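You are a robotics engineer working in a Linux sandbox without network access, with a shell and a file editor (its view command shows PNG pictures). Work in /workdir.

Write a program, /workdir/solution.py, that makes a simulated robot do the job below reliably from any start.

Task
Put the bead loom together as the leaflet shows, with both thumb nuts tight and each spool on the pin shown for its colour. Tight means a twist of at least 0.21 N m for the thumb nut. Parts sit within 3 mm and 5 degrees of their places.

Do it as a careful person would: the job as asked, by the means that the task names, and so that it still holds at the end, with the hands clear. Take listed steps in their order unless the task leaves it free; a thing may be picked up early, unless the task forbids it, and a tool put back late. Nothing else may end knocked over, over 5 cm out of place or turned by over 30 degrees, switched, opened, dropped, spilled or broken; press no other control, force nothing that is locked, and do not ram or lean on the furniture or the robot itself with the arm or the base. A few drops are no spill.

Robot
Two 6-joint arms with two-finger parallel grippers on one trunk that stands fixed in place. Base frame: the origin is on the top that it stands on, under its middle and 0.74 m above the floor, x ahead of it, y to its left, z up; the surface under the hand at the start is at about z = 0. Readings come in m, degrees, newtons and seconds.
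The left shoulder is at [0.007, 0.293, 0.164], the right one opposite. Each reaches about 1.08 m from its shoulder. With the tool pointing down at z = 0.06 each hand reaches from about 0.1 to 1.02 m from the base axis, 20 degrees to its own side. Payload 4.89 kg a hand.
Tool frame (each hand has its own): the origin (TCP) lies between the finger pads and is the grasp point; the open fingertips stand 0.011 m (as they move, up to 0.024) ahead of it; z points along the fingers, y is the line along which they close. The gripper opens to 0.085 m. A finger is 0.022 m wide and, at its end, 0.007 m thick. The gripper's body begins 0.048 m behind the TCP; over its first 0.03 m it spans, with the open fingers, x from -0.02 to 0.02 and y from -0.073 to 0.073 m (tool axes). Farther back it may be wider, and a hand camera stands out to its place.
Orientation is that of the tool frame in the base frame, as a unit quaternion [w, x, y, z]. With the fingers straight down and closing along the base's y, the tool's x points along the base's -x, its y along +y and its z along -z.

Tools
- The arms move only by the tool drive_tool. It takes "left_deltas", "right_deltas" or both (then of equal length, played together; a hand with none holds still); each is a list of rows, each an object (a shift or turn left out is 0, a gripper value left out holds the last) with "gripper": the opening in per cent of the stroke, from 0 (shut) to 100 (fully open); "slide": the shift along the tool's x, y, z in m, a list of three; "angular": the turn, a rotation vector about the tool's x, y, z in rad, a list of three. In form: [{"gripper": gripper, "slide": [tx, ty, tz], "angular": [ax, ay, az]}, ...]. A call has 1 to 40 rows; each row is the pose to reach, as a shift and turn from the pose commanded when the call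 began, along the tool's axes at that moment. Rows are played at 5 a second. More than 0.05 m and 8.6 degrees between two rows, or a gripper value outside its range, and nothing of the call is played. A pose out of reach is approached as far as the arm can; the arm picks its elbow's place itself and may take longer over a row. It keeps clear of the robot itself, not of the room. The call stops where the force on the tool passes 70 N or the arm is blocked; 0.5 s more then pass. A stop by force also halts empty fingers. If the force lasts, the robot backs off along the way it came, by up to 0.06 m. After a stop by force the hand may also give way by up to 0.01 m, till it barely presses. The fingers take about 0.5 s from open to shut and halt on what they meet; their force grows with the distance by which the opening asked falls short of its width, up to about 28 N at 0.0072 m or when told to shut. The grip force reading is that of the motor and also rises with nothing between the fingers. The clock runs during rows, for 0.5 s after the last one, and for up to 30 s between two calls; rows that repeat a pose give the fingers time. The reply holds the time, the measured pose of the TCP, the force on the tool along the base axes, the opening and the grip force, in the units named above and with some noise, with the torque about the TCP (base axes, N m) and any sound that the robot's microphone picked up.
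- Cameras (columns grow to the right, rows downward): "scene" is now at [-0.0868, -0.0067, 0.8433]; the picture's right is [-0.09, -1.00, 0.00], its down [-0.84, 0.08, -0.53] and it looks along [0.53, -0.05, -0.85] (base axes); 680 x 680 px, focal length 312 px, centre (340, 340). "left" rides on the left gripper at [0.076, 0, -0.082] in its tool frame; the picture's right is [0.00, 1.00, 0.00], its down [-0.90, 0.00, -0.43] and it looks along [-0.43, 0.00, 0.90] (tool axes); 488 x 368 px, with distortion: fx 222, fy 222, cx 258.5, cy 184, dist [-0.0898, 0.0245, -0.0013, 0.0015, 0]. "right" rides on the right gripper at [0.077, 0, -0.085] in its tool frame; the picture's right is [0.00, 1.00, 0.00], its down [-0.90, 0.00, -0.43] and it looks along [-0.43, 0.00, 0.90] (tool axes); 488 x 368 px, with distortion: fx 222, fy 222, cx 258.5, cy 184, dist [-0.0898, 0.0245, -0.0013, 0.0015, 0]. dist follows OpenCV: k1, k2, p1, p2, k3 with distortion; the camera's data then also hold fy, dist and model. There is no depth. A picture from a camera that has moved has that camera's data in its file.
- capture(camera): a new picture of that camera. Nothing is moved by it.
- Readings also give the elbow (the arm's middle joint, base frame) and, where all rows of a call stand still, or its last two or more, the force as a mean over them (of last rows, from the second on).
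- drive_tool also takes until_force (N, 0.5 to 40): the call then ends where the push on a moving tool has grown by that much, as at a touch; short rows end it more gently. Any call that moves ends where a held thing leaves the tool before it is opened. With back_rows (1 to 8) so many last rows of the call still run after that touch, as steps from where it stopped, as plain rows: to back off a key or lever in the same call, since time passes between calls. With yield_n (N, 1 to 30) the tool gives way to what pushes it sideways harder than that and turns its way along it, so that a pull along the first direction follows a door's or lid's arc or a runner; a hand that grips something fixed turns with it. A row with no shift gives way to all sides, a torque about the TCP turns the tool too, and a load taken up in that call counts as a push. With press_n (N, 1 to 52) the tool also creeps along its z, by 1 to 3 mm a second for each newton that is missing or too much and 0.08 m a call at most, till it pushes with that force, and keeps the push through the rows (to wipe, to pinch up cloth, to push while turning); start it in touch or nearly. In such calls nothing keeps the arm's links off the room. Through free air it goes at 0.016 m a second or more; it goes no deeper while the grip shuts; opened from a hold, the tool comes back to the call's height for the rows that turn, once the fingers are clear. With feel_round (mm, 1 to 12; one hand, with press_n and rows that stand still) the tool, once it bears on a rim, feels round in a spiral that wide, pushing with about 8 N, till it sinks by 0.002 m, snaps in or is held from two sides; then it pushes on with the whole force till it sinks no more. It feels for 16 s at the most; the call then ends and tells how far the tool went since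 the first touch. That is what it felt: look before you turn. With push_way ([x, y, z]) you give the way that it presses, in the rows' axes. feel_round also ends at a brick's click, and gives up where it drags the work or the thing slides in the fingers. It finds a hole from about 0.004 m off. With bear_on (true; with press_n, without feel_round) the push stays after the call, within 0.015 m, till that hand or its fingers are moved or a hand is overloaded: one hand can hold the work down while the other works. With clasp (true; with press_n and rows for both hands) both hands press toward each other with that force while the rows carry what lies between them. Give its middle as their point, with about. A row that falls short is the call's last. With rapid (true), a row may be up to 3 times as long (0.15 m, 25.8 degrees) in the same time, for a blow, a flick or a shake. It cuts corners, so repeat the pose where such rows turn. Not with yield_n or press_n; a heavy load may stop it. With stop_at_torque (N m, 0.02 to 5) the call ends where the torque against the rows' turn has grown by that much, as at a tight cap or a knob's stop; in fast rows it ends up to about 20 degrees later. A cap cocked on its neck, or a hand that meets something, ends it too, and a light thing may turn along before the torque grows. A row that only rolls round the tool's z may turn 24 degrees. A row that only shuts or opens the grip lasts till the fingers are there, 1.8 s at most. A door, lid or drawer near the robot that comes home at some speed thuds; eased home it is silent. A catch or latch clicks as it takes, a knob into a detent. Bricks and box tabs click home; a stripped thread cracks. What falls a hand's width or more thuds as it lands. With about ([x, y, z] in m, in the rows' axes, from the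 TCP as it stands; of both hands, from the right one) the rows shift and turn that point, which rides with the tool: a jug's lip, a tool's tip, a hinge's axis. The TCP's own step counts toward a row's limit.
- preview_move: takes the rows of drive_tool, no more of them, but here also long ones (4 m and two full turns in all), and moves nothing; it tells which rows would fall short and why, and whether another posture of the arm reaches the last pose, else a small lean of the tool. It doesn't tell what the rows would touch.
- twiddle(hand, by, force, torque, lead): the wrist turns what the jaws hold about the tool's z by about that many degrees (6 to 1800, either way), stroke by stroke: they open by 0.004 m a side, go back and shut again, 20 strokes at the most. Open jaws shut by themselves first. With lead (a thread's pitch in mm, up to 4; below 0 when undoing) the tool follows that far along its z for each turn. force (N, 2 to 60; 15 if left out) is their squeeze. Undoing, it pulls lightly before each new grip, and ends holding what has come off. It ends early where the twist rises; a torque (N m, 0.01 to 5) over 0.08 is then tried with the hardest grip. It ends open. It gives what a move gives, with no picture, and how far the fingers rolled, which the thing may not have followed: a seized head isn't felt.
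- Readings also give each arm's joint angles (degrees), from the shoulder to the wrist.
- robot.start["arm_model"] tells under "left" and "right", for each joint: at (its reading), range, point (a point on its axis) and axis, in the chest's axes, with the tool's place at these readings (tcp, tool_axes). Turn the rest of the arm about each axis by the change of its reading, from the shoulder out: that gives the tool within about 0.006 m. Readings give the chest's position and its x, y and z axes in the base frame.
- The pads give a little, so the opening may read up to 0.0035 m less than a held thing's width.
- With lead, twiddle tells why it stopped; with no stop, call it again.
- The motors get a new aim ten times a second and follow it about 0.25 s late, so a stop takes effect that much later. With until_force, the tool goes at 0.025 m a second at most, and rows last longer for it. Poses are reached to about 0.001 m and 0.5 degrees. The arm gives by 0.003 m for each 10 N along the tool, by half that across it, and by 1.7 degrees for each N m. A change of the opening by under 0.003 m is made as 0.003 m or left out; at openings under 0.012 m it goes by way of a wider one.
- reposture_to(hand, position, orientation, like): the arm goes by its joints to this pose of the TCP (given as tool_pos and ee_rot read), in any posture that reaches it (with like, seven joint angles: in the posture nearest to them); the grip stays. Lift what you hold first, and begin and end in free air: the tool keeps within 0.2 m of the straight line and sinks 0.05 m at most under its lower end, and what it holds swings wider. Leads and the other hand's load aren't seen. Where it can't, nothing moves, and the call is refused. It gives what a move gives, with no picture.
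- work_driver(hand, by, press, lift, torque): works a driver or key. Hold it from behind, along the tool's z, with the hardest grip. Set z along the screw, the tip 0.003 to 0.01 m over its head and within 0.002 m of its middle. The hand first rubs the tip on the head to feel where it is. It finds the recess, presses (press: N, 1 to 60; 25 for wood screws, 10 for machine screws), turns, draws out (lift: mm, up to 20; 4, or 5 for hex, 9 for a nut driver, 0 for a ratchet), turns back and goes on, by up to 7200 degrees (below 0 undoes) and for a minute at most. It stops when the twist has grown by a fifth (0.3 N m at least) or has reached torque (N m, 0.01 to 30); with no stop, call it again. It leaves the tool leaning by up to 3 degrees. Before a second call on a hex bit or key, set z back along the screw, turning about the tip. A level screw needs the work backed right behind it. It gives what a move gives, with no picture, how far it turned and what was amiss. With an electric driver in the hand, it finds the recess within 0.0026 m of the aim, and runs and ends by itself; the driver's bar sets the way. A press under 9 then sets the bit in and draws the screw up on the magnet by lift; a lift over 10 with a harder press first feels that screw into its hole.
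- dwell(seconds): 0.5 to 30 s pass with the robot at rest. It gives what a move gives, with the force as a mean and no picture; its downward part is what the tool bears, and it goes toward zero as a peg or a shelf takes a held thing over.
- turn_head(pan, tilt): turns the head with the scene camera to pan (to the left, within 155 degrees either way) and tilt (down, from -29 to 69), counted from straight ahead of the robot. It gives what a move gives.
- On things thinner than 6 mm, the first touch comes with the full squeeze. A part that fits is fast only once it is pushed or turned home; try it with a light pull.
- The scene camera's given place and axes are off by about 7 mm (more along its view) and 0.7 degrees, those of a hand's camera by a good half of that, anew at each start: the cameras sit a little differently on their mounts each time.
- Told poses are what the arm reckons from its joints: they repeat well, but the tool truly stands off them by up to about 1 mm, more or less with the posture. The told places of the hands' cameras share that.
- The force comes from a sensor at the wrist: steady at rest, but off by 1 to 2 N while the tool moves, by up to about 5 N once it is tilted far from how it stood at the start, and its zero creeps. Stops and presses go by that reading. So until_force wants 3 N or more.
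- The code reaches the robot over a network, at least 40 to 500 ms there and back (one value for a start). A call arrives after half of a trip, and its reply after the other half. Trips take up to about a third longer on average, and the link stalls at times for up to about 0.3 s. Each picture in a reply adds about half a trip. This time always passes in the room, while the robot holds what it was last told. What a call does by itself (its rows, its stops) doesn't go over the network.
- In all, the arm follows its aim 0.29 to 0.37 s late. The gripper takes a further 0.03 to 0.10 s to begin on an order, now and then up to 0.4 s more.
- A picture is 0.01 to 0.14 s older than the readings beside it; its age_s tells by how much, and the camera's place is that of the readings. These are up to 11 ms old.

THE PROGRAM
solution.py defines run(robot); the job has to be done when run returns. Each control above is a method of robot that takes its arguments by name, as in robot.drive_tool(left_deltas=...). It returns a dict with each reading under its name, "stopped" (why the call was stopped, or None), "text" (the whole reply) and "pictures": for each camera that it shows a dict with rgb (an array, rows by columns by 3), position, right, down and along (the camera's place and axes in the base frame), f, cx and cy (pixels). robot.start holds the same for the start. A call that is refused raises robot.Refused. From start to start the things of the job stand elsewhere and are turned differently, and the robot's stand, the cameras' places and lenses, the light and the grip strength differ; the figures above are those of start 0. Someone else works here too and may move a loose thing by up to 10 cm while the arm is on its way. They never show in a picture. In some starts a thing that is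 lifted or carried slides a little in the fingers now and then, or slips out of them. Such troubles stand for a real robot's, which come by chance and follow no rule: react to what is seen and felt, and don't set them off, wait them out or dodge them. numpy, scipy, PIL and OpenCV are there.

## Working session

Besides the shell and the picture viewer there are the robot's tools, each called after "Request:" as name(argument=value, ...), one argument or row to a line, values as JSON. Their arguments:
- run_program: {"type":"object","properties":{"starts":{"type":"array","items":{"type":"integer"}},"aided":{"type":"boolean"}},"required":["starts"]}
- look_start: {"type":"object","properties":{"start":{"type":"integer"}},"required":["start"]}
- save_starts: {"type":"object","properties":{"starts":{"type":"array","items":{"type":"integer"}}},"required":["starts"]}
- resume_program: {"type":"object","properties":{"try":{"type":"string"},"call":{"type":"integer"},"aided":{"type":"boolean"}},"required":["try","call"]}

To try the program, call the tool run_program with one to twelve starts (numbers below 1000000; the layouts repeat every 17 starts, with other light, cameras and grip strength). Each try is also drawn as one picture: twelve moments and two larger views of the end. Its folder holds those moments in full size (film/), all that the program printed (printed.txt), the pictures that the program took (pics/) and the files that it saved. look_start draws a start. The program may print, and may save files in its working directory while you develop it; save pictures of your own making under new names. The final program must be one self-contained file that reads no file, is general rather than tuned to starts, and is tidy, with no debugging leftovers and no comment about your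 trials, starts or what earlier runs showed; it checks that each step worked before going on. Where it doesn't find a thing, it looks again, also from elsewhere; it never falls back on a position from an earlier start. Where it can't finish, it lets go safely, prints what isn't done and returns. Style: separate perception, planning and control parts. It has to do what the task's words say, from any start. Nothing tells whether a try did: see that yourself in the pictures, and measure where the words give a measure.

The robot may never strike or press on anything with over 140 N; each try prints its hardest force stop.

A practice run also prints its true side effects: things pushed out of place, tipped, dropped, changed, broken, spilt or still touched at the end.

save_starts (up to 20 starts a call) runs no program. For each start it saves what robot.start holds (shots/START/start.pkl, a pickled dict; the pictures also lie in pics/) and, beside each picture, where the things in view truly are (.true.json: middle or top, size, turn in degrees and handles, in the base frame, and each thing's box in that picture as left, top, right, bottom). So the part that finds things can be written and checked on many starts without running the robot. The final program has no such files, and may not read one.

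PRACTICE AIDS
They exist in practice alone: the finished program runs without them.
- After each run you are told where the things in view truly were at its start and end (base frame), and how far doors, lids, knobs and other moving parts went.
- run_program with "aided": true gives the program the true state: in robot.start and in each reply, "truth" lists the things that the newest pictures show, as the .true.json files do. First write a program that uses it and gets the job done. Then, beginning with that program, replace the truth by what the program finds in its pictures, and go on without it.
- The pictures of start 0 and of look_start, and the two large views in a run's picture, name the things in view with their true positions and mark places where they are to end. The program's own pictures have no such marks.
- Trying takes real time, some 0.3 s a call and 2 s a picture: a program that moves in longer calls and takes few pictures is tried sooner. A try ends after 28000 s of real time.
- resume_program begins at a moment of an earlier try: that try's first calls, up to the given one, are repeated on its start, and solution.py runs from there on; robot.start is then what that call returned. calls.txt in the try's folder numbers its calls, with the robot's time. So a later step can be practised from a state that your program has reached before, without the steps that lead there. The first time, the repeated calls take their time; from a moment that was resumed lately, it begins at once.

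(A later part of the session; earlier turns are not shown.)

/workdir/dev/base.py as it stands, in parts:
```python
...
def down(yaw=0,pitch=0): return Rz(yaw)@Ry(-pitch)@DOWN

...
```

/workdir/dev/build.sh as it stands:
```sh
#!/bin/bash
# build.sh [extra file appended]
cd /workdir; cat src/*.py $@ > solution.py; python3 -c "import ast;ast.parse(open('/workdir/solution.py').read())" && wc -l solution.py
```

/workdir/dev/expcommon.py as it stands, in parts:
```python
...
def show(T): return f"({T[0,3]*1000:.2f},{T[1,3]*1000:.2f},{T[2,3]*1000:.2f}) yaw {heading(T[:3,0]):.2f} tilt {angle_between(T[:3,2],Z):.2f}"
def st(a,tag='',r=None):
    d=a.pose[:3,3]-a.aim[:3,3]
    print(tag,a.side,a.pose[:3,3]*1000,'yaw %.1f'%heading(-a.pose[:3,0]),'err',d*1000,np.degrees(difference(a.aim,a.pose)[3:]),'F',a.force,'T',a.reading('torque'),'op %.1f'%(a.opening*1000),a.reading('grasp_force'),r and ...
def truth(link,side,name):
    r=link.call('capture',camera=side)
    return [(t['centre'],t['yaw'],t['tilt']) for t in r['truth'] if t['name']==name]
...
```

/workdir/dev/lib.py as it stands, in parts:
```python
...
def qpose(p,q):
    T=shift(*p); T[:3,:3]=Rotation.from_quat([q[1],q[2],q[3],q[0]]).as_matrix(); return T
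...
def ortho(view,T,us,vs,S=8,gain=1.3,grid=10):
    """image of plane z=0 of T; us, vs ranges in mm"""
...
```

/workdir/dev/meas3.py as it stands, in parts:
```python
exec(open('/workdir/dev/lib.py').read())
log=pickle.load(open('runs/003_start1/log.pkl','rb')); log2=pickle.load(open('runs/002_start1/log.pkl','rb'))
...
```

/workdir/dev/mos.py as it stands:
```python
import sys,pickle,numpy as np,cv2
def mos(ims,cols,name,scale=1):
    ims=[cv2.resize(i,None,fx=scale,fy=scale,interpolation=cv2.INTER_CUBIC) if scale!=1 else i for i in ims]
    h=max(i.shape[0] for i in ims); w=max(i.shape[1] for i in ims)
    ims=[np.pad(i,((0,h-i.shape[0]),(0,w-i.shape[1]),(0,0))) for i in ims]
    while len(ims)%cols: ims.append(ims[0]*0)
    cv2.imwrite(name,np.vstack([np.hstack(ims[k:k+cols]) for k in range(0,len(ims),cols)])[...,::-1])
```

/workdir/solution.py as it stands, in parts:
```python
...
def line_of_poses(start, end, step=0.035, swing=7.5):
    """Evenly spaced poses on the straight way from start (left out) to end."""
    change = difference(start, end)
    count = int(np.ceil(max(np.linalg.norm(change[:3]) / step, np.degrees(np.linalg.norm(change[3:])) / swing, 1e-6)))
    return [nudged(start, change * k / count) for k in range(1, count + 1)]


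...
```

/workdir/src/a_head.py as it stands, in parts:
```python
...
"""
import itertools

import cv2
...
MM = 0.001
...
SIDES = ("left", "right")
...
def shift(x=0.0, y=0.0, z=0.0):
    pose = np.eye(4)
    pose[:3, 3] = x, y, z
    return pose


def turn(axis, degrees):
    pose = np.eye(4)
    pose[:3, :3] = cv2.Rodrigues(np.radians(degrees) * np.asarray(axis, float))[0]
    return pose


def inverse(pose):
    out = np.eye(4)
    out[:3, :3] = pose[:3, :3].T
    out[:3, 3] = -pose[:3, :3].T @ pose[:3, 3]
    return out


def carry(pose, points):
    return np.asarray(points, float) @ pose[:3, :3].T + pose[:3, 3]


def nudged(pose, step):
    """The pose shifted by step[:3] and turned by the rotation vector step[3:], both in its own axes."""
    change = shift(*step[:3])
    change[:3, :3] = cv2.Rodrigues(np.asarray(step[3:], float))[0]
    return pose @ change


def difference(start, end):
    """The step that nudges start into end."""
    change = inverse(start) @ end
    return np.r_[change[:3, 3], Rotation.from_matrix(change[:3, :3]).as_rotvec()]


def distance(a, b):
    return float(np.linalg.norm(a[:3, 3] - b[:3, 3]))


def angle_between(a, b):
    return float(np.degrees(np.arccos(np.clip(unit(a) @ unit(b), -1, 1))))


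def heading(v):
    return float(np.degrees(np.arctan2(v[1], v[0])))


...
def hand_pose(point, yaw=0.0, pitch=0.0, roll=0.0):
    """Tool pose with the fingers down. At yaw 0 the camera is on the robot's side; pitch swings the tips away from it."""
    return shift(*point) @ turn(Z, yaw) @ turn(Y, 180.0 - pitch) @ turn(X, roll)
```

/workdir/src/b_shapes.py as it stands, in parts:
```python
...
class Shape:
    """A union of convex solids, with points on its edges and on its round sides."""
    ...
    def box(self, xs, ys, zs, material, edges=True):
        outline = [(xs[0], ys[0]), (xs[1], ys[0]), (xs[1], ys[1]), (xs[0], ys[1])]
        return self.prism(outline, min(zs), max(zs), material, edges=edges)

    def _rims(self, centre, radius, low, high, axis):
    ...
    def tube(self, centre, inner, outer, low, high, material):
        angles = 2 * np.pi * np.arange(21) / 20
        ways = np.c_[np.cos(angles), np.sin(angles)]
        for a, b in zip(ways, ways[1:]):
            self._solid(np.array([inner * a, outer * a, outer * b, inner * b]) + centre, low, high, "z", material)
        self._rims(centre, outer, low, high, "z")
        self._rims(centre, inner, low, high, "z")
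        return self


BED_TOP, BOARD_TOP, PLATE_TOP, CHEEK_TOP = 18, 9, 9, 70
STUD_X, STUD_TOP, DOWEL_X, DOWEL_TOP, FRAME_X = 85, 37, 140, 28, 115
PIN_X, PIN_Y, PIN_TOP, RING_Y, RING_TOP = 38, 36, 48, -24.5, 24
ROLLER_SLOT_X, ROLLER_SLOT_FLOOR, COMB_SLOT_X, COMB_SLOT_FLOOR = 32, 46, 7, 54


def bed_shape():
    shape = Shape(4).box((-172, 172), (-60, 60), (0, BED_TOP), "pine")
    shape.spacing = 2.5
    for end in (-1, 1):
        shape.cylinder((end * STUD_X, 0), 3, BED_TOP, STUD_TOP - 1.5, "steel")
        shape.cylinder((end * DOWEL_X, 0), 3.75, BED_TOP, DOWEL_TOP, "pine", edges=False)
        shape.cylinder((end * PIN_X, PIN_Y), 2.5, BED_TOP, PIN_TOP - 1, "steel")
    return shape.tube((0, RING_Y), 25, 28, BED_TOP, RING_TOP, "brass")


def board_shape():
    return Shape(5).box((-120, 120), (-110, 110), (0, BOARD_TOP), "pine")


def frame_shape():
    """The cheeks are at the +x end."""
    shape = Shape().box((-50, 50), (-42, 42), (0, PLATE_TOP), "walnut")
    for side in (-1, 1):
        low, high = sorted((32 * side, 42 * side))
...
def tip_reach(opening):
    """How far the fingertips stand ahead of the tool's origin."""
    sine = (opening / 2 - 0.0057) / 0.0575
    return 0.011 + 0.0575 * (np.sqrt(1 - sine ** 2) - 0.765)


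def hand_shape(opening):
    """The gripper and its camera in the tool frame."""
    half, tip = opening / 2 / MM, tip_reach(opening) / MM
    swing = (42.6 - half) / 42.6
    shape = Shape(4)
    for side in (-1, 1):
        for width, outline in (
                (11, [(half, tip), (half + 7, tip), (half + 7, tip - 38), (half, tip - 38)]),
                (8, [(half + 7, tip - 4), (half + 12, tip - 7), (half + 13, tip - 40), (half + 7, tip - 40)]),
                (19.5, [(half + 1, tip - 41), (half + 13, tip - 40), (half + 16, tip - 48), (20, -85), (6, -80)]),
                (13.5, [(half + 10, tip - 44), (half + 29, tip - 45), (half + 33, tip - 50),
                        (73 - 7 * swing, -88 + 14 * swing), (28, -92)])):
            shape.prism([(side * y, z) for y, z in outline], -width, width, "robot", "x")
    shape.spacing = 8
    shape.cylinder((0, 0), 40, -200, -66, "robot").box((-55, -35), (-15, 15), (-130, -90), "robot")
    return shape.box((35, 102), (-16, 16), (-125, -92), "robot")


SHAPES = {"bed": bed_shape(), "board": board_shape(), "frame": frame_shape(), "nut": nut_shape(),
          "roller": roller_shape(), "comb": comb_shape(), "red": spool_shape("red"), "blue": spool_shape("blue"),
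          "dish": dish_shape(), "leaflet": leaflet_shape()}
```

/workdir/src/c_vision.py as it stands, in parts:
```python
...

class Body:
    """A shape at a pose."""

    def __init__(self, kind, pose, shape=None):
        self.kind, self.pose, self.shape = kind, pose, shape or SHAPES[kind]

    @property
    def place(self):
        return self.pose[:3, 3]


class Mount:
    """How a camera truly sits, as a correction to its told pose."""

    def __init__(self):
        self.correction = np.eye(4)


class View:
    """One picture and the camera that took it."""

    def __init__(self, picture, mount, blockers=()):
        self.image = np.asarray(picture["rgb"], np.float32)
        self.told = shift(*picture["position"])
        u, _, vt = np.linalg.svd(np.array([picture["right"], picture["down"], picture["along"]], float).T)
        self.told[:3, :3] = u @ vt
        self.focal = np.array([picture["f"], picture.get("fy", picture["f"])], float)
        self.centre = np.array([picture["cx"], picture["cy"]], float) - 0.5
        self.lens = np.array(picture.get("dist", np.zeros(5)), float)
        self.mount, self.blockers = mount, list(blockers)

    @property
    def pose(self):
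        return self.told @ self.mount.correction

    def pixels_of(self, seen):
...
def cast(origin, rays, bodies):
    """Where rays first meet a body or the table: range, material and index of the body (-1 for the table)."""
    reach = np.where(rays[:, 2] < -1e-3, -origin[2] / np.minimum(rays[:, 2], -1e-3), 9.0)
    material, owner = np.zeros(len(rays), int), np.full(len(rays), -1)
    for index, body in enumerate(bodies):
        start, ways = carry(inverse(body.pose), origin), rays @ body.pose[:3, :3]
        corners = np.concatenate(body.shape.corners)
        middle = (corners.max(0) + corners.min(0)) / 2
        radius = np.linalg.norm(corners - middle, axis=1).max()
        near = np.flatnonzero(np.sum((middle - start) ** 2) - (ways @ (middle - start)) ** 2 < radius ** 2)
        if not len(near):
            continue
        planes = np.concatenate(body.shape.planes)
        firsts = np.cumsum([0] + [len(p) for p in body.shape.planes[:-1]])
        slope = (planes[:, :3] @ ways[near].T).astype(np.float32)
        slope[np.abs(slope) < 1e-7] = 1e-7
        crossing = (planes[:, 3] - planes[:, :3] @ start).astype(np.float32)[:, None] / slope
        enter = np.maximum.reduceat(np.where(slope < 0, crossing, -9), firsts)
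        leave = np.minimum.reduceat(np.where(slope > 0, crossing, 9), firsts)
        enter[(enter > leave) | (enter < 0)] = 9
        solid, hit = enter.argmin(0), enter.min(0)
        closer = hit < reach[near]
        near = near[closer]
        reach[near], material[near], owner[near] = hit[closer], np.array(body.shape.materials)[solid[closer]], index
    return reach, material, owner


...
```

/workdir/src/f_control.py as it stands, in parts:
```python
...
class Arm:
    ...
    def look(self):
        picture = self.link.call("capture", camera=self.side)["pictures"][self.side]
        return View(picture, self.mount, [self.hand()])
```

View /workdir/runs/007_start1/film.png

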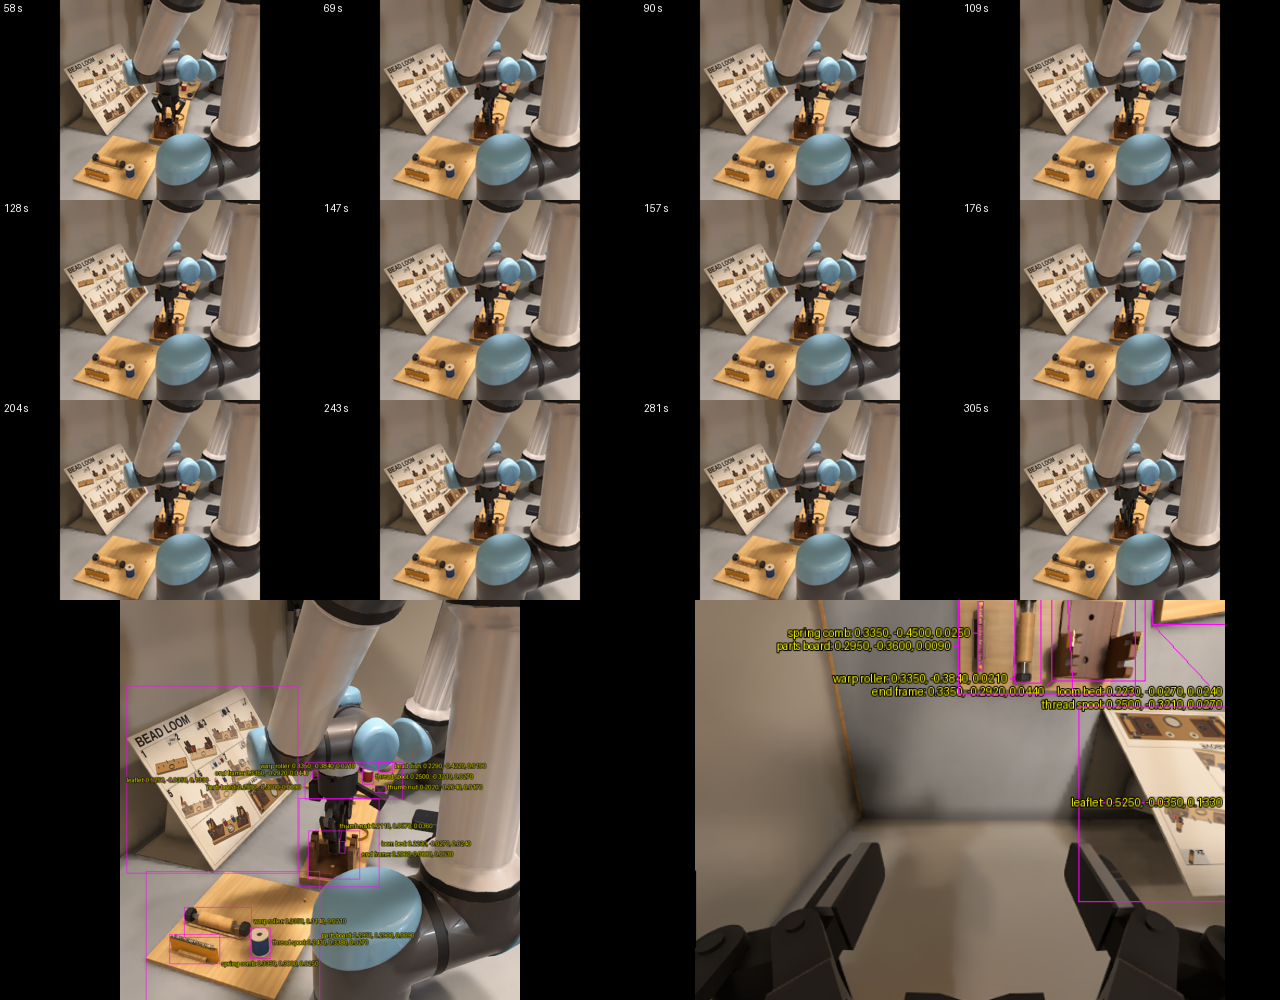

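```bash
cd /workdir; cat > /tmp/room.py <<'EOF'
exec(open('/workdir/dev/lib.py').read())
ims=[]
for s in range(17):
    d=pickle.load(open(f'shots/{s}/start.pkl','rb'))
    v=View(d['pictures']['scene'],Mount())
    T=turn(Z,-90)
    im=ortho(v,T,(-1000,1000),(-300,900),S=.24,grid=200,gain=1.2)
    cv2.putText(im,str(s),(5,280),0,.8,(255,0,0),2); ims.append(im)
mos(ims,4,'pics/room.png')
EOF
python3 /tmp/room.py
```

```text
(no output)
```

View /workdir/pics/room.png

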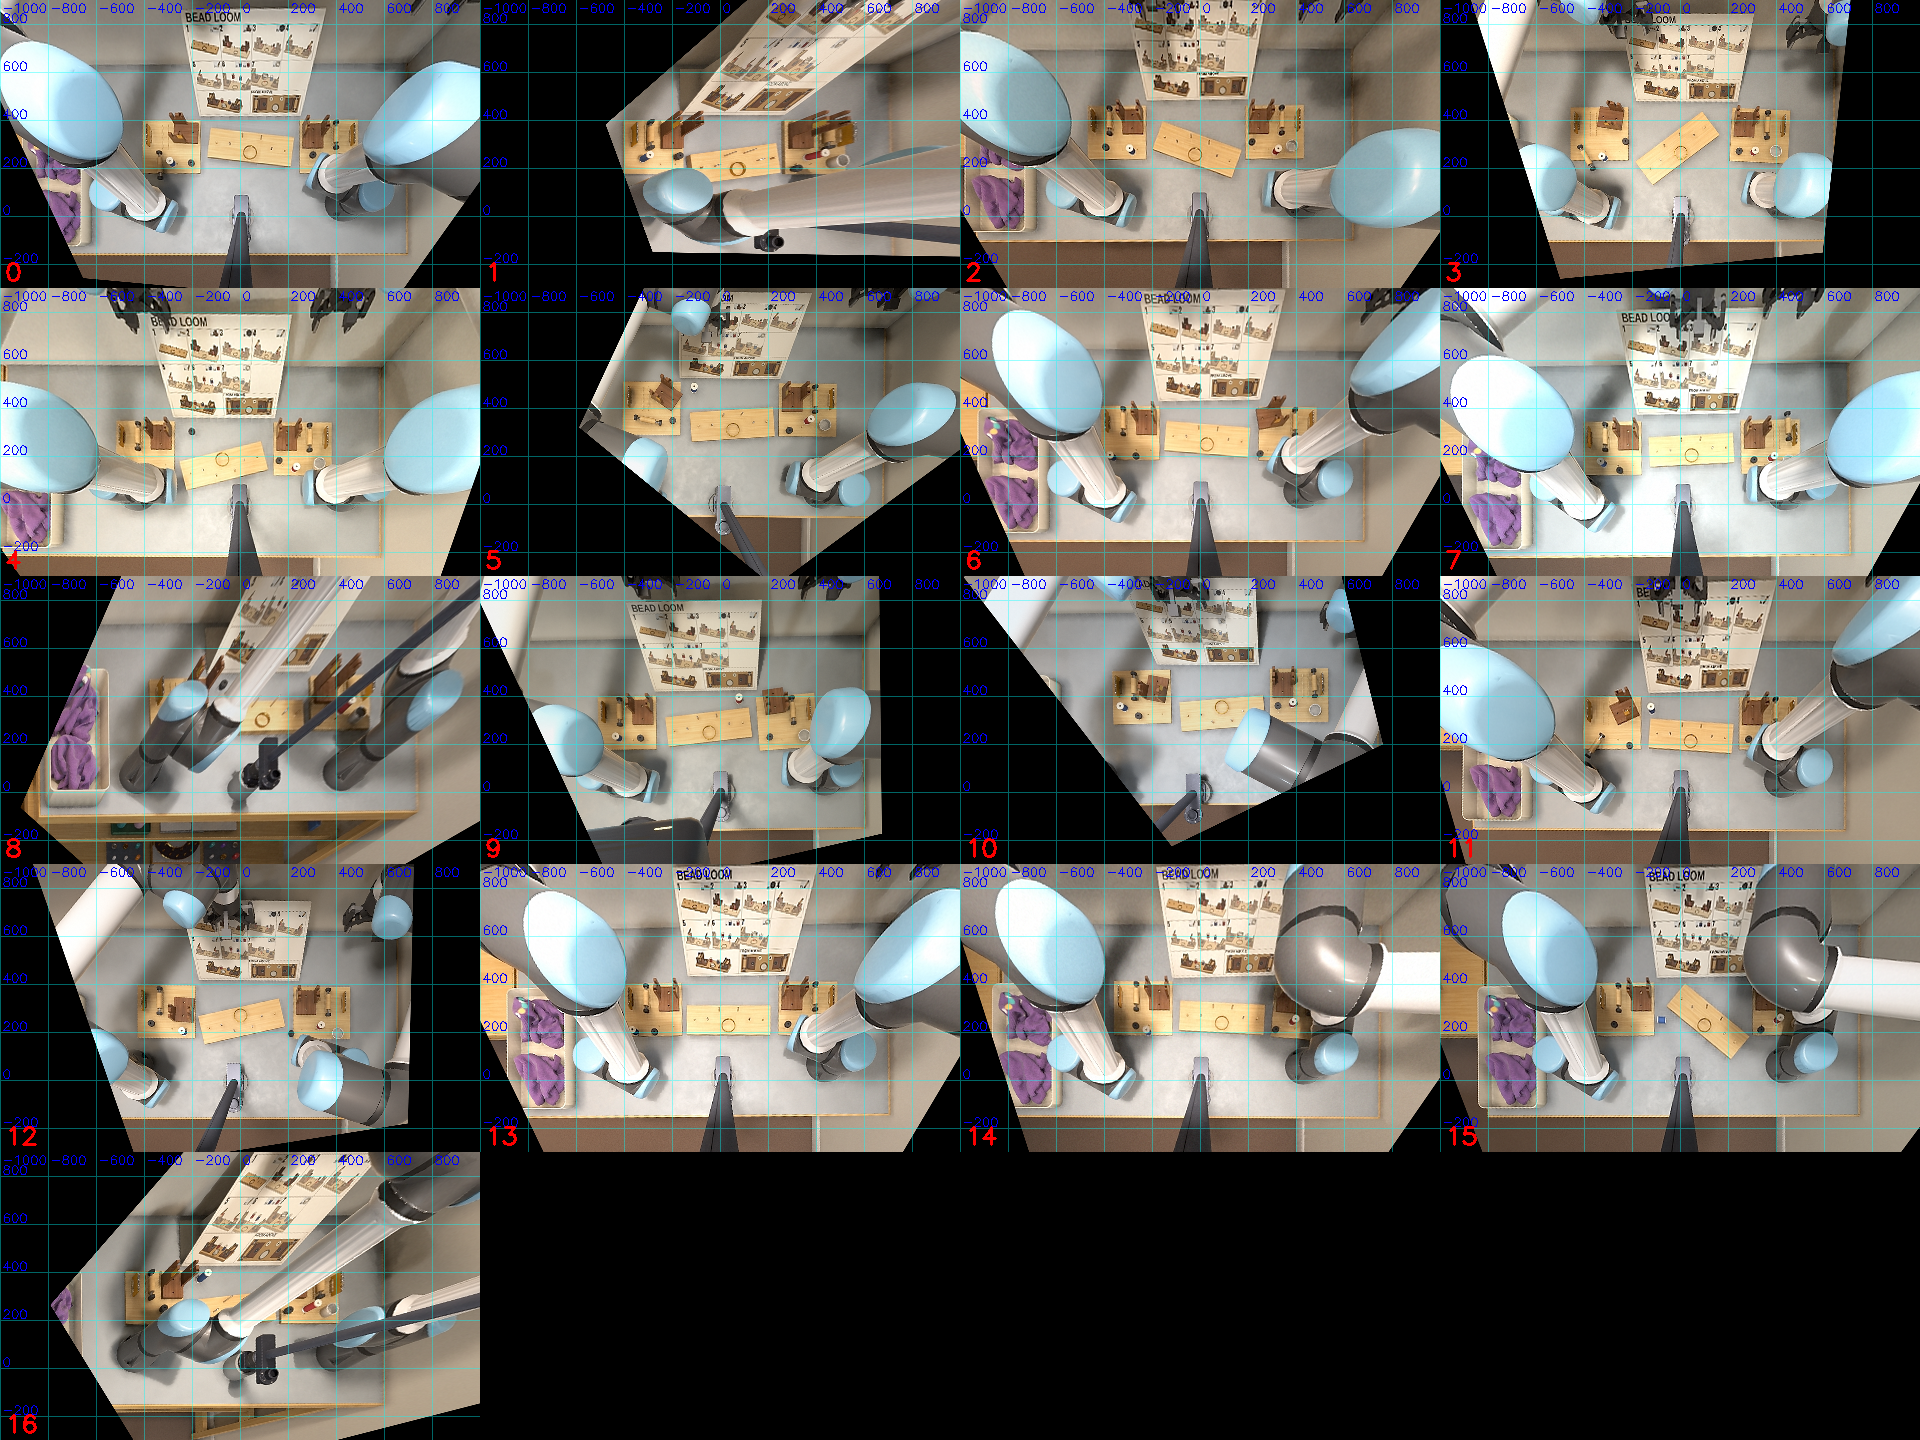

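```bash
cd /workdir
python3 - <<'EOF'
import re
p='/workdir/src/a_head.py'; s=open(p).read()
s=s.replace("import itertools\n","import functools\nimport itertools\nfrom collections import namedtuple\n")
s=s.replace('''def distance(a, b):''','''def raised(pose, height):
    return shift(0, 0, height) @ pose


def withdrawn(pose, length):
    """The tool pose moved back along its fingers."""
    return pose @ shift(0, 0, -length)


def distance(a, b):''')
open(p,'w').write(s)
p='/workdir/src/b_shapes.py'; s=open(p).read()
s=s.replace('''        self._rims(centre, inner, low, high, "z")
        return self
''','''        self._rims(centre, inner, low, high, "z")
        return self

    @functools.cached_property
    def skin(self):
        return np.concatenate([self.edge_points, *self.corners])

    @functools.cached_property
    def bounds(self):
        return np.array([self.skin.min(0), self.skin.max(0)])

    @functools.cached_property
    def faces(self):
        """The planes of all solids, each with those of its bounding box, and where each solid's planes begin."""
        groups = [np.r_[planes, np.c_[np.eye(3), corners.max(0)], -np.c_[np.eye(3), corners.min(0)]]
                  for planes, corners in zip(self.planes, self.corners)]
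        return np.concatenate(groups), np.cumsum([0] + [len(group) for group in groups[:-1]])

    def gap(self, points, limit, radii=0.0):
        """How far, at least, points or balls stay from the shape; limit if they are farther."""
        radii = np.broadcast_to(radii, len(points))
        near = np.max(np.maximum(self.bounds[0] - points, points - self.bounds[1]), 1) - radii < limit
        if not near.any():
            return limit
        planes, firsts = self.faces
        outside = np.maximum.reduceat(planes[:, :3] @ points[near].T - planes[:, 3:], firsts)
        return min(limit, float(np.min(outside - radii[near])))
''')
s=s.replace('''def hand_shape(opening):
    """The gripper and its camera in the tool frame."""
    half, tip = opening / 2 / MM, tip_reach(opening) / MM
''','''@functools.lru_cache(maxsize=None)
def hand_shape(opening):
    """The gripper and its camera in the tool frame, for an opening in whole millimetres."""
    half, tip = opening / 2, tip_reach(opening * MM) / MM
''')
s=s.replace("(8, [(half + 7, tip - 4), (half + 12, tip - 7), (half + 13, tip - 40), (half + 7, tip - 40)]),",
 "(8, [(half + 7, tip - 4), (half + 12, tip - 7), (half + 27, tip - 45), (half + 7, tip - 45)]),")
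s+='''

class Body:
    """A shape at a pose."""

    def __init__(self, kind, pose, shape=None):
        self.kind, self.pose, self.shape = kind, pose, shape or SHAPES[kind]

    @property
    def middle(self):
        return carry(self.pose, self.shape.bounds.mean(0))

    @property
    def radius(self):
        return np.linalg.norm(self.shape.bounds[1] - self.shape.bounds[0]) / 2

    @property
    def bottom(self):
        return carry(self.pose, self.shape.skin)[:, 2].min()

    def moved(self, pose):
        return Body(self.kind, pose, self.shape)

    def gap(self, other, limit):
        """How far, at least, two bodies stay apart; limit if they are farther."""
        if np.linalg.norm(self.middle - other.middle) > self.radius + other.radius + limit:
            return limit
        relative = inverse(self.pose) @ other.pose
        limit = self.shape.gap(carry(relative, other.shape.skin), limit)
        return other.shape.gap(carry(inverse(relative), self.shape.skin), limit)


def hand_at(pose, opening):
    return Body("hand", pose, hand_shape(round(opening / MM)))
'''
open(p,'w').write(s)
p='/workdir/src/c_vision.py'; s=open(p).read()
a=s.index('class Body:'); b=s.index('class Mount:')
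s=s[:a]+s[b:]
s=s.replace('''        corners = np.concatenate(body.shape.corners)
        middle = (corners.max(0) + corners.min(0)) / 2
        radius = np.linalg.norm(corners - middle, axis=1).max()
        near = np.flatnonzero(np.sum((middle - start) ** 2) - (ways @ (middle - start)) ** 2 < radius ** 2)
''','''        middle = body.shape.bounds.mean(0)
        near = np.flatnonzero(np.sum((middle - start) ** 2) - (ways @ (middle - start)) ** 2 < body.radius ** 2)
''')
open(p,'w').write(s)
EOF
cat > src/e_plan.py <<'EOF'


# ======================================================================================================
# Planning: kinematics, clearance, routes and grasps
# ======================================================================================================

UPPER_ARM, FOREARM, WRIST_OFFSET, WRIST_BACK = 0.425, 0.392, 0.134, 0.242
ELBOW_LIMIT, SPIN_LIMIT = 162.0, 170.0
STROKE = 0.085


def balls(start, end, radius):
    """A link as a row of balls (x, y, z, radius)."""
    count = 2 + int(np.linalg.norm(np.subtract(end, start)) / 0.025)
    return np.linspace([*start, radius], [*end, radius], count)


def ball_gap(first, second):
    return float(np.min(np.linalg.norm(first[:, None, :3] - second[:, :3], axis=2) - first[:, 3:] - second[:, 3]))


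MAST = np.r_[balls((0, 0, 0), (0, 0, 0.7), 0.04)]


class Chain:
    """The kinematics of one arm. A posture is the swing, reach and height of the wrist, and its three bends."""

    def __init__(self, shoulder):
        self.shoulder, self.inward = shoulder, -np.sign(shoulder[1])

    def posture(self, pose):
        wrist = carry(pose, (0, 0, -WRIST_BACK)) - self.shoulder
        reach = np.sqrt(max(wrist[0] ** 2 + wrist[1] ** 2 - WRIST_OFFSET ** 2, 0))
        swing = heading(wrist) - heading((reach, self.inward * WRIST_OFFSET))
        bends = Rotation.from_matrix((turn(Z, -swing) @ pose @ turn(Y, 180))[:3, :3]).as_euler("YXZ", degrees=True)
        return np.r_[swing, reach, wrist[2], bends]

    def pose(self, posture):
        swing, reach, height, pitch, roll, spin = posture
        wrist = shift(*self.shoulder) @ turn(Z, swing) @ shift(reach, self.inward * WRIST_OFFSET, height)
        return wrist @ turn(Y, pitch) @ turn(X, roll) @ turn(Z, spin) @ turn(Y, 180) @ shift(0, 0, WRIST_BACK)

    def links(self, pose):
        """The balls of the base with the upper arm, and of the forearm with the wrist; None if out of reach."""
        swing, reach, height, pitch, _, spin = self.posture(pose)
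        across = self.inward * Y
        wrist = np.array([reach, self.inward * WRIST_OFFSET, height])
        corner = wrist - 0.1 * turn(Y, pitch)[:3, 0]
        span = np.hypot(corner[0], corner[2])
        cosine = (span ** 2 - UPPER_ARM ** 2 - FOREARM ** 2) / (2 * UPPER_ARM * FOREARM)
        if not np.cos(np.radians(ELBOW_LIMIT)) < cosine < 0.95 or abs(spin) > SPIN_LIMIT or reach < 0.06:
            return None
        lean = np.arctan2(corner[0], corner[2]) - np.arctan2(FOREARM * np.sqrt(1 - cosine ** 2), UPPER_ARM + FOREARM * cosine)
        elbow = UPPER_ARM * np.array([np.sin(lean), 0, np.cos(lean)])
        plane = shift(*self.shoulder) @ turn(Z, swing)
        flange = carry(inverse(plane) @ pose, (0, 0, -0.16))
        inner = np.r_[balls(-0.16 * Z, 0.02 * Z, 0.062), balls(0.04 * across, 0.158 * across, 0.06),
                      balls(0.138 * across, elbow + 0.138 * across, 0.052)]
        outer = np.r_[balls((elbow + corner - 0.12 * across) / 2, corner - 0.127 * across, 0.04),
                      balls(corner - 0.14 * across, corner, 0.04), balls(corner, wrist, 0.04), balls(wrist, flange, 0.04)]
        return [np.c_[carry(plane, part[:, :3]), part[:, 3]] for part in (inner, outer)]


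def line_of_poses(start, end, step=0.035, swing=7.5):
    """Evenly spaced poses on the straight way from start (left out) to end."""
    change = difference(start, end)
    count = int(np.ceil(max(np.linalg.norm(change[:3]) / step, np.degrees(np.linalg.norm(change[3:])) / swing, 1e-6)))
    return [nudged(start, change * k / count) for k in range(1, count + 1)]


def lean_of(pose):
    """How far the fingers point away from straight down."""
    return angle_between(pose[:3, 2], -Z)


class Space:
    """What one arm has to keep clear of: things, the robot itself, and the limits of the work area."""

    def __init__(self, chain, things, other_arm, limits):
        self.chain, self.things, self.limits = chain, things, limits
        self.fixed = np.concatenate([MAST, *other_arm])

    def without(self, *bodies):
        return Space(self.chain, [t for t in self.things if t not in bodies], [self.fixed[len(MAST):]], self.limits)

    def room(self, body, limit):
        """The gap between a body and the things or the table."""
        limit = min(limit, body.bottom)
        for thing in self.things:
            limit = body.gap(thing, limit)
        return limit

    def elbow_room(self, pose, carried, limit=0.05):
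        """The least gap round the arm's links, and between the robot and the bodies that the arm carries."""
        links = self.chain.links(pose)
        if links is None:
            return -1.0
        inner, outer = links
        robot = np.r_[inner, self.fixed]
        ends = np.r_[outer, np.c_[carry(pose, [(0, 0, 0), (0.09, 0, -0.11)]), (0.03, 0.02)]]
        limit = min(limit, ball_gap(outer, robot), ball_gap(inner, self.fixed),
                    np.min(self.limits[1] - ends[:, :3] - ends[:, 3:]), np.min(ends[:, :3] - ends[:, 3:] - self.limits[0]))
        for body in carried:
            limit = body.shape.gap(carry(inverse(body.pose), robot[:, :3]), limit, robot[:, 3])
        for thing in self.things:
            limit = thing.shape.gap(carry(inverse(thing.pose), outer[:, :3]), limit, outer[:, 3])
        return limit

    def route(self, start, goal, opening, load=None):
        """Poses that lead from start to goal over everything in between, as low as is safe; None if there are none.

        The load is a held body, with its pose in the tool frame.
        """
        def gaps(pose):
            carried = [hand_at(pose, opening)] + ([load.moved(pose @ load.pose)] if load else [])
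            return np.array([min(self.room(body, 0.016) for body in carried), self.elbow_room(pose, carried, 0.03)])

        needed = np.minimum(gaps(start), gaps(goal)) - MM
        first, last = self.chain.posture(start), self.chain.posture(goal)
        count = int(max(np.abs(last - first)[[0, 3, 4, 5]].max() / 10, distance(start, goal) / 0.025)) + 2
        for lift, bend in sorted(itertools.product(np.arange(0, 0.25, 0.02), (0, -0.04, 0.04, -0.08, 0.08, 0.14)),
                                 key=lambda choice: choice[0] + 1.5 * abs(choice[1])):
            floor = min(start[2, 3], goal[2, 3]) + lift
            way = []
            for share in np.linspace(0, 1, count):
                pose = self.chain.pose(first + share * (last - first) + (0, bend * np.sin(np.pi * share), 0, 0, 0, 0))
                pose[2, 3] = max(floor, start[2, 3] + share * (goal[2, 3] - start[2, 3]))
                way.append(pose)
            way = line_of_poses(start, way[0])[:-1] + way + line_of_poses(way[-1], goal)
            if floor < 0.31 and all(np.all(gaps(pose) >= needed) for pose in way[::3] + way[1::3] + way[2::3]):
                return way
        return None
EOF
cat > src/f_control.py <<'EOF'


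# ======================================================================================================
# Control
# ======================================================================================================

CAMERA_IN_TOOL = shift(0.0766, 0, -0.085) @ turn(Y, -25.5) @ turn(Z, 90)


class Mishap(Exception):
    """Something did not go as planned; the step can be tried afresh."""


class Link:
    """The robot and its latest readings."""

    def __init__(self, robot):
        self.robot, self.readings = robot, dict(robot.start)

    def call(self, name, **arguments):
        reply = getattr(self.robot, name)(**arguments)
        if name not in ("capture", "preview_move"):
            self.readings.update(reply)
        return reply


def thinned(start, poses, step, swing):
    """As few of the poses as keep the steps between them within a length and an angle."""
    kept, last = [], start
    for pose, following in zip(poses, poses[1:] + [None]):
        if following is None or len(line_of_poses(last, following, step, swing)) > 1:
            kept, last = kept + line_of_poses(last, pose, step, swing), pose
    return kept


class Arm:
    """One arm with its gripper and camera."""

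    def __init__(self, link, side):
        self.link, self.side, self.mount = link, side, Mount()
        shoulder = np.add(link.readings["chest position"], link.readings["arm_model"][side]["point"][0])
        self.chain, self.aim = Chain(shoulder), self.pose

    def reading(self, name):
        return self.link.readings[f"{self.side}_{name}"]

    @property
    def pose(self):
        pose = shift(*self.reading("tool_pos"))
        pose[:3, :3] = Rotation.from_quat(np.roll(self.reading("ee_rot"), -1)).as_matrix()
        return pose

    @property
    def opening(self):
        return self.reading("opening")

    @property
    def force(self):
        return np.array(self.reading("contact_force"))

    @property
    def hand(self):
        return hand_at(self.pose, self.opening)

    def rows(self, poses, openings=None):
        rows = []
        for pose, opening in zip(poses, openings or [None] * len(poses)):
            step = difference(self.aim, pose)
            rows.append({"slide": step[:3].tolist(), "angular": step[3:].tolist()})
            if opening is not None:
                rows[-1]["gripper"] = float(np.clip(100 * opening / STROKE, 0, 100))
        return {f"{self.side}_deltas": rows}

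    def play(self, poses, openings=None, **options):
        """Drives through the poses and keeps track of the commanded one. Returns why it was stopped, if it was."""
        for first in range(0, len(poses), 40):
            way = poses[first:first + 40]
            stopped = self.link.call("drive_tool", **self.rows(way, openings and openings[first:first + 40]), **options)["stopped"]
            if stopped:
                fine = [p for a, b in zip([self.aim] + way, way) for p in [a] + line_of_poses(a, b, 0.2 * MM, 0.2)]
                way = [min(fine, key=lambda p: np.linalg.norm(difference(p, self.pose) * (1, 1, 1, 0.1, 0.1, 0.1)))]
            astray = np.linalg.norm(difference(way[-1], self.pose) * (1, 1, 1, 0.1, 0.1, 0.1)) > 5 * MM
            self.aim = self.pose if astray else way[-1]
            if stopped or astray:
                return stopped or "fell short"
        return None

    def slide(self, pose, opening=None, step=0.035, **options):
        poses = line_of_poses(self.aim, pose, step) + [pose]
        return self.play(poses, [opening] * len(poses), **options)

    def grip(self, opening):
        self.link.call("drive_tool", **{f"{self.side}_deltas": [{"gripper": float(np.clip(100 * opening / STROKE, 0, 100))}]})

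    def reaches(self, poses):
        """Whether the robot itself finds the way through the poses open."""
        reply = self.link.call("preview_move", **self.rows(poses))
        return not any("fall short" in key for key in reply)

    def look(self):
        picture = self.link.call("capture", camera=self.side)["pictures"][self.side]
        return View(picture, self.mount, [self.hand])
EOF
python3 - <<'EOF'
s=open('/workdir/dev/expcommon.py').read()
a=s.index('def st('); b=s.index('def truth(')
s=s[:a]+'''def st(a,tag='',r=None):
    d=a.pose[:3,3]-a.aim[:3,3]
    print('%.0f'%a.link.readings['clock'],tag,a.side,a.pose[:3,3]*1000,'yaw %.1f'%heading(-a.pose[:3,0]),'err',d*1000,np.degrees(difference(a.aim,a.pose)[3:]),'F',a.force,'T',a.reading('torque'),'op %.1f'%(a.opening*1000),a.reading('grasp_force'),r and r[:90])
'''+s[b:]
open('/workdir/dev/expcommon.py','w').write(s)
EOF
cat > /tmp/t1.py <<'EOF'
exec(open('/workdir/dev/lib.py').read())
def eye(target,dist,yaw,pitch):
    T=hand_pose((0,0,0),yaw,pitch); C=T@CAMERA_IN_TOOL
    return shift(*(np.array(target)-dist*C[:3,2]-C[:3,3]))@T
LIM=np.array([(-.15,-.58,-1),(.56,.58,.66)])
for side,sg in(('left',1),('right',-1)):
    ch=Chain(np.array([.06,.42*sg,.164]))
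    for s in (1,8):
        d=pickle.load(open(f'shots/{s}/start.pkl','rb'))
        T=qpose(d[side+'_tool_pos'],d[side+'_ee_rot']); q=ch.posture(T)
        print(q,np.abs(ch.pose(q)-T).max(),d[side+'_joint angles'],ch.links(T)[0][-1],d[side+'_elbow'])
    sp=Space(ch,[Body('leaflet',shift(.37,0,0))],[],LIM)
    for t,dd,yaw,p in (((.28,.05),.35,0,-8),((.29,.33),.30,75,-8),((.31,.31),.26,10,-8),((.26,.10),.30,-85,-8),((.26,.31),.29,-145,-8)):
        T=eye((t[0],t[1]*sg,0),dd,yaw*sg,p); h=hand_at(T,.085)
        print(T[:3,3],(T@CAMERA_IN_TOOL)[:3,3],ch.posture(T),sp.room(h,.1),sp.elbow_room(T,[h],.1))
EOF
python3 /tmp/t1.py
```

```text
[-29.5387   0.5513   0.3374  -0.0996   0.0566  29.6532] 2.5283594662361963e-16 [29.6, 9.2, 0.0, 92.9, 102.2, 90.0, 29.6] [0.0512 0.2664 0.5835 0.052 ] [0.1159, 0.38, 0.584]
[-35.4247   0.603    0.3698   0.0934  -0.0664  35.4246] 3.8207284558389176e-16 [35.5, 15.4, 0.0, 80.5, 95.8, 90.0, 35.4] [0.0721 0.242  0.5737 0.052 ] [0.148, 0.3491, 0.574]
[0.2388 0.05   0.239 ] [0.1748 0.05   0.3338] [-41.8306   0.4051   0.3146   5.9782  -5.3258  41.5523] 0.1 0.08433253949964872
[0.2832 0.3047 0.1913] [0.2667 0.2429 0.2861] [13.3277  0.2066  0.2669  3.8153 -7.0368 61.4376] 0.1 0.060630544118755944
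[0.2961 0.3075 0.1531] [0.233  0.2964 0.248 ] [ 5.9625  0.2567  0.2288  7.9804 -0.5614  3.9983] 0.08486454078569326 0.053170951886338136
[0.2577 0.1261 0.1913] [0.2521 0.1899 0.2861] [-38.0814   0.3599   0.2669   5.4833   5.8342 -46.639 ] 0.1 0.1
[0.279  0.3233 0.1817] [0.3314 0.36   0.2766] [   5.5533    0.1793    0.2574   -6.9774    3.9232 -150.7926] 0.1 0.05388708890054612
[-23.9929   0.3913   0.4237  -0.       0.      23.9929] 2.1275327825033068e-16 [-24.0, -13.7, 0.0, 102.1, 88.4, 90.0, -24.0] [ 0.0243 -0.253   0.5769  0.052 ] [-0.0288, -0.3729, 0.577]
[-94.0694   0.232    0.3748   0.       0.      94.0694] 4.440892098500626e-16 [-94.1, -37.4, 0.0, 122.0, 84.6, 90.0, -94.0] [ 0.216  -0.1722  0.5015  0.052 ] [0.085, -0.163, 0.5021]
[ 0.2388 -0.05    0.239 ] [ 0.1748 -0.05    0.3338] [ 41.8306   0.4051   0.3146   5.9782   5.3258 -41.5523] 0.1 0.08433253949964872
[ 0.2832 -0.3047  0.1913] [ 0.2667 -0.2429  0.2861] [-13.3277   0.2066   0.2669   3.8153   7.0368 -61.4376] 0.1 0.060630544118755944
[ 0.2961 -0.3075  0.1531] [ 0.233  -0.2964  0.248 ] [-5.9625  0.2567  0.2288  7.9804  0.5614 -3.9983] 0.08486454078569326 0.053170951886338136
[ 0.2577 -0.1261  0.1913] [ 0.2521 -0.1899  0.2861] [38.0814  0.3599  0.2669  5.4833 -5.8342 46.639 ] 0.1 0.1
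[ 0.279  -0.3233  0.1817] [ 0.3314 -0.36    0.2766] [ -5.5533   0.1793   0.2574  -6.9774  -3.9232 150.7926] 0.1 0.05388708890054612
```

```bash
cd /workdir; df -h . | tail -1; cat > dev/exp5.py <<'EOF'
def run(robot):
    link=Link(robot); arms=[Arm(link,s) for s in SIDES]; L,R=arms
    LIM=np.array([(-.15,-.58,-1),(.56,.58,.66)])
    unknown=[Body('leaflet',shift(.36,y,0)) for y in(-.1,.1)]+[Body('slab',np.eye(4),Shape(50).box((0,600),(-600,600),(0,90),'table'))]
    def go(a,T):
        o=R if a is L else L
        sp=Space(a.chain,unknown,o.chain.links(o.pose),LIM)
        way=sp.route(a.aim,T,a.opening)
        r=a.play(thinned(a.aim,way,.08,20)+[T],rapid=True); st(a,'go',r)
    log=[]
    def look(a):
        pic=link.call('capture',camera=a.side)['pictures'][a.side]
        log.append((a.side,pic,a.pose,a.opening))
    for a in arms:
        T=a.aim.copy(); T[0,3]=min(T[0,3],.39); T[2,3]=max(T[2,3],.29); st(a,'back',a.slide(T,step=.045))
    go(R,hand_pose((.36,-.38,.28),0))
    go(L,eye((.50,0,.08),.33,0,20)); look(L)
    for a,sg in((L,1),(R,-1)):
        views=[((.28,.05),.35,0),((.29,.33),.30,75),((.31,.31),.26,10),((.26,.10),.30,-85),((.26,.31),.29,-145)]
        if a is R: views=[views[i] for i in (2,1,0,3,4)]
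        for t,dd,yaw in views:
            go(a,eye((t[0],t[1]*sg,0),dd,yaw*sg,-8)); look(a)
        if a is L: go(a,hand_pose((.36,.38*sg,.28),-90*sg))
    pickle.dump(log,open('log.pkl','wb'))
EOF
dev/build.sh dev/expcommon.py dev/exp5.py
```

```text
/dev/vda        252G  1.5G   80G   2% /
827 solution.py
```

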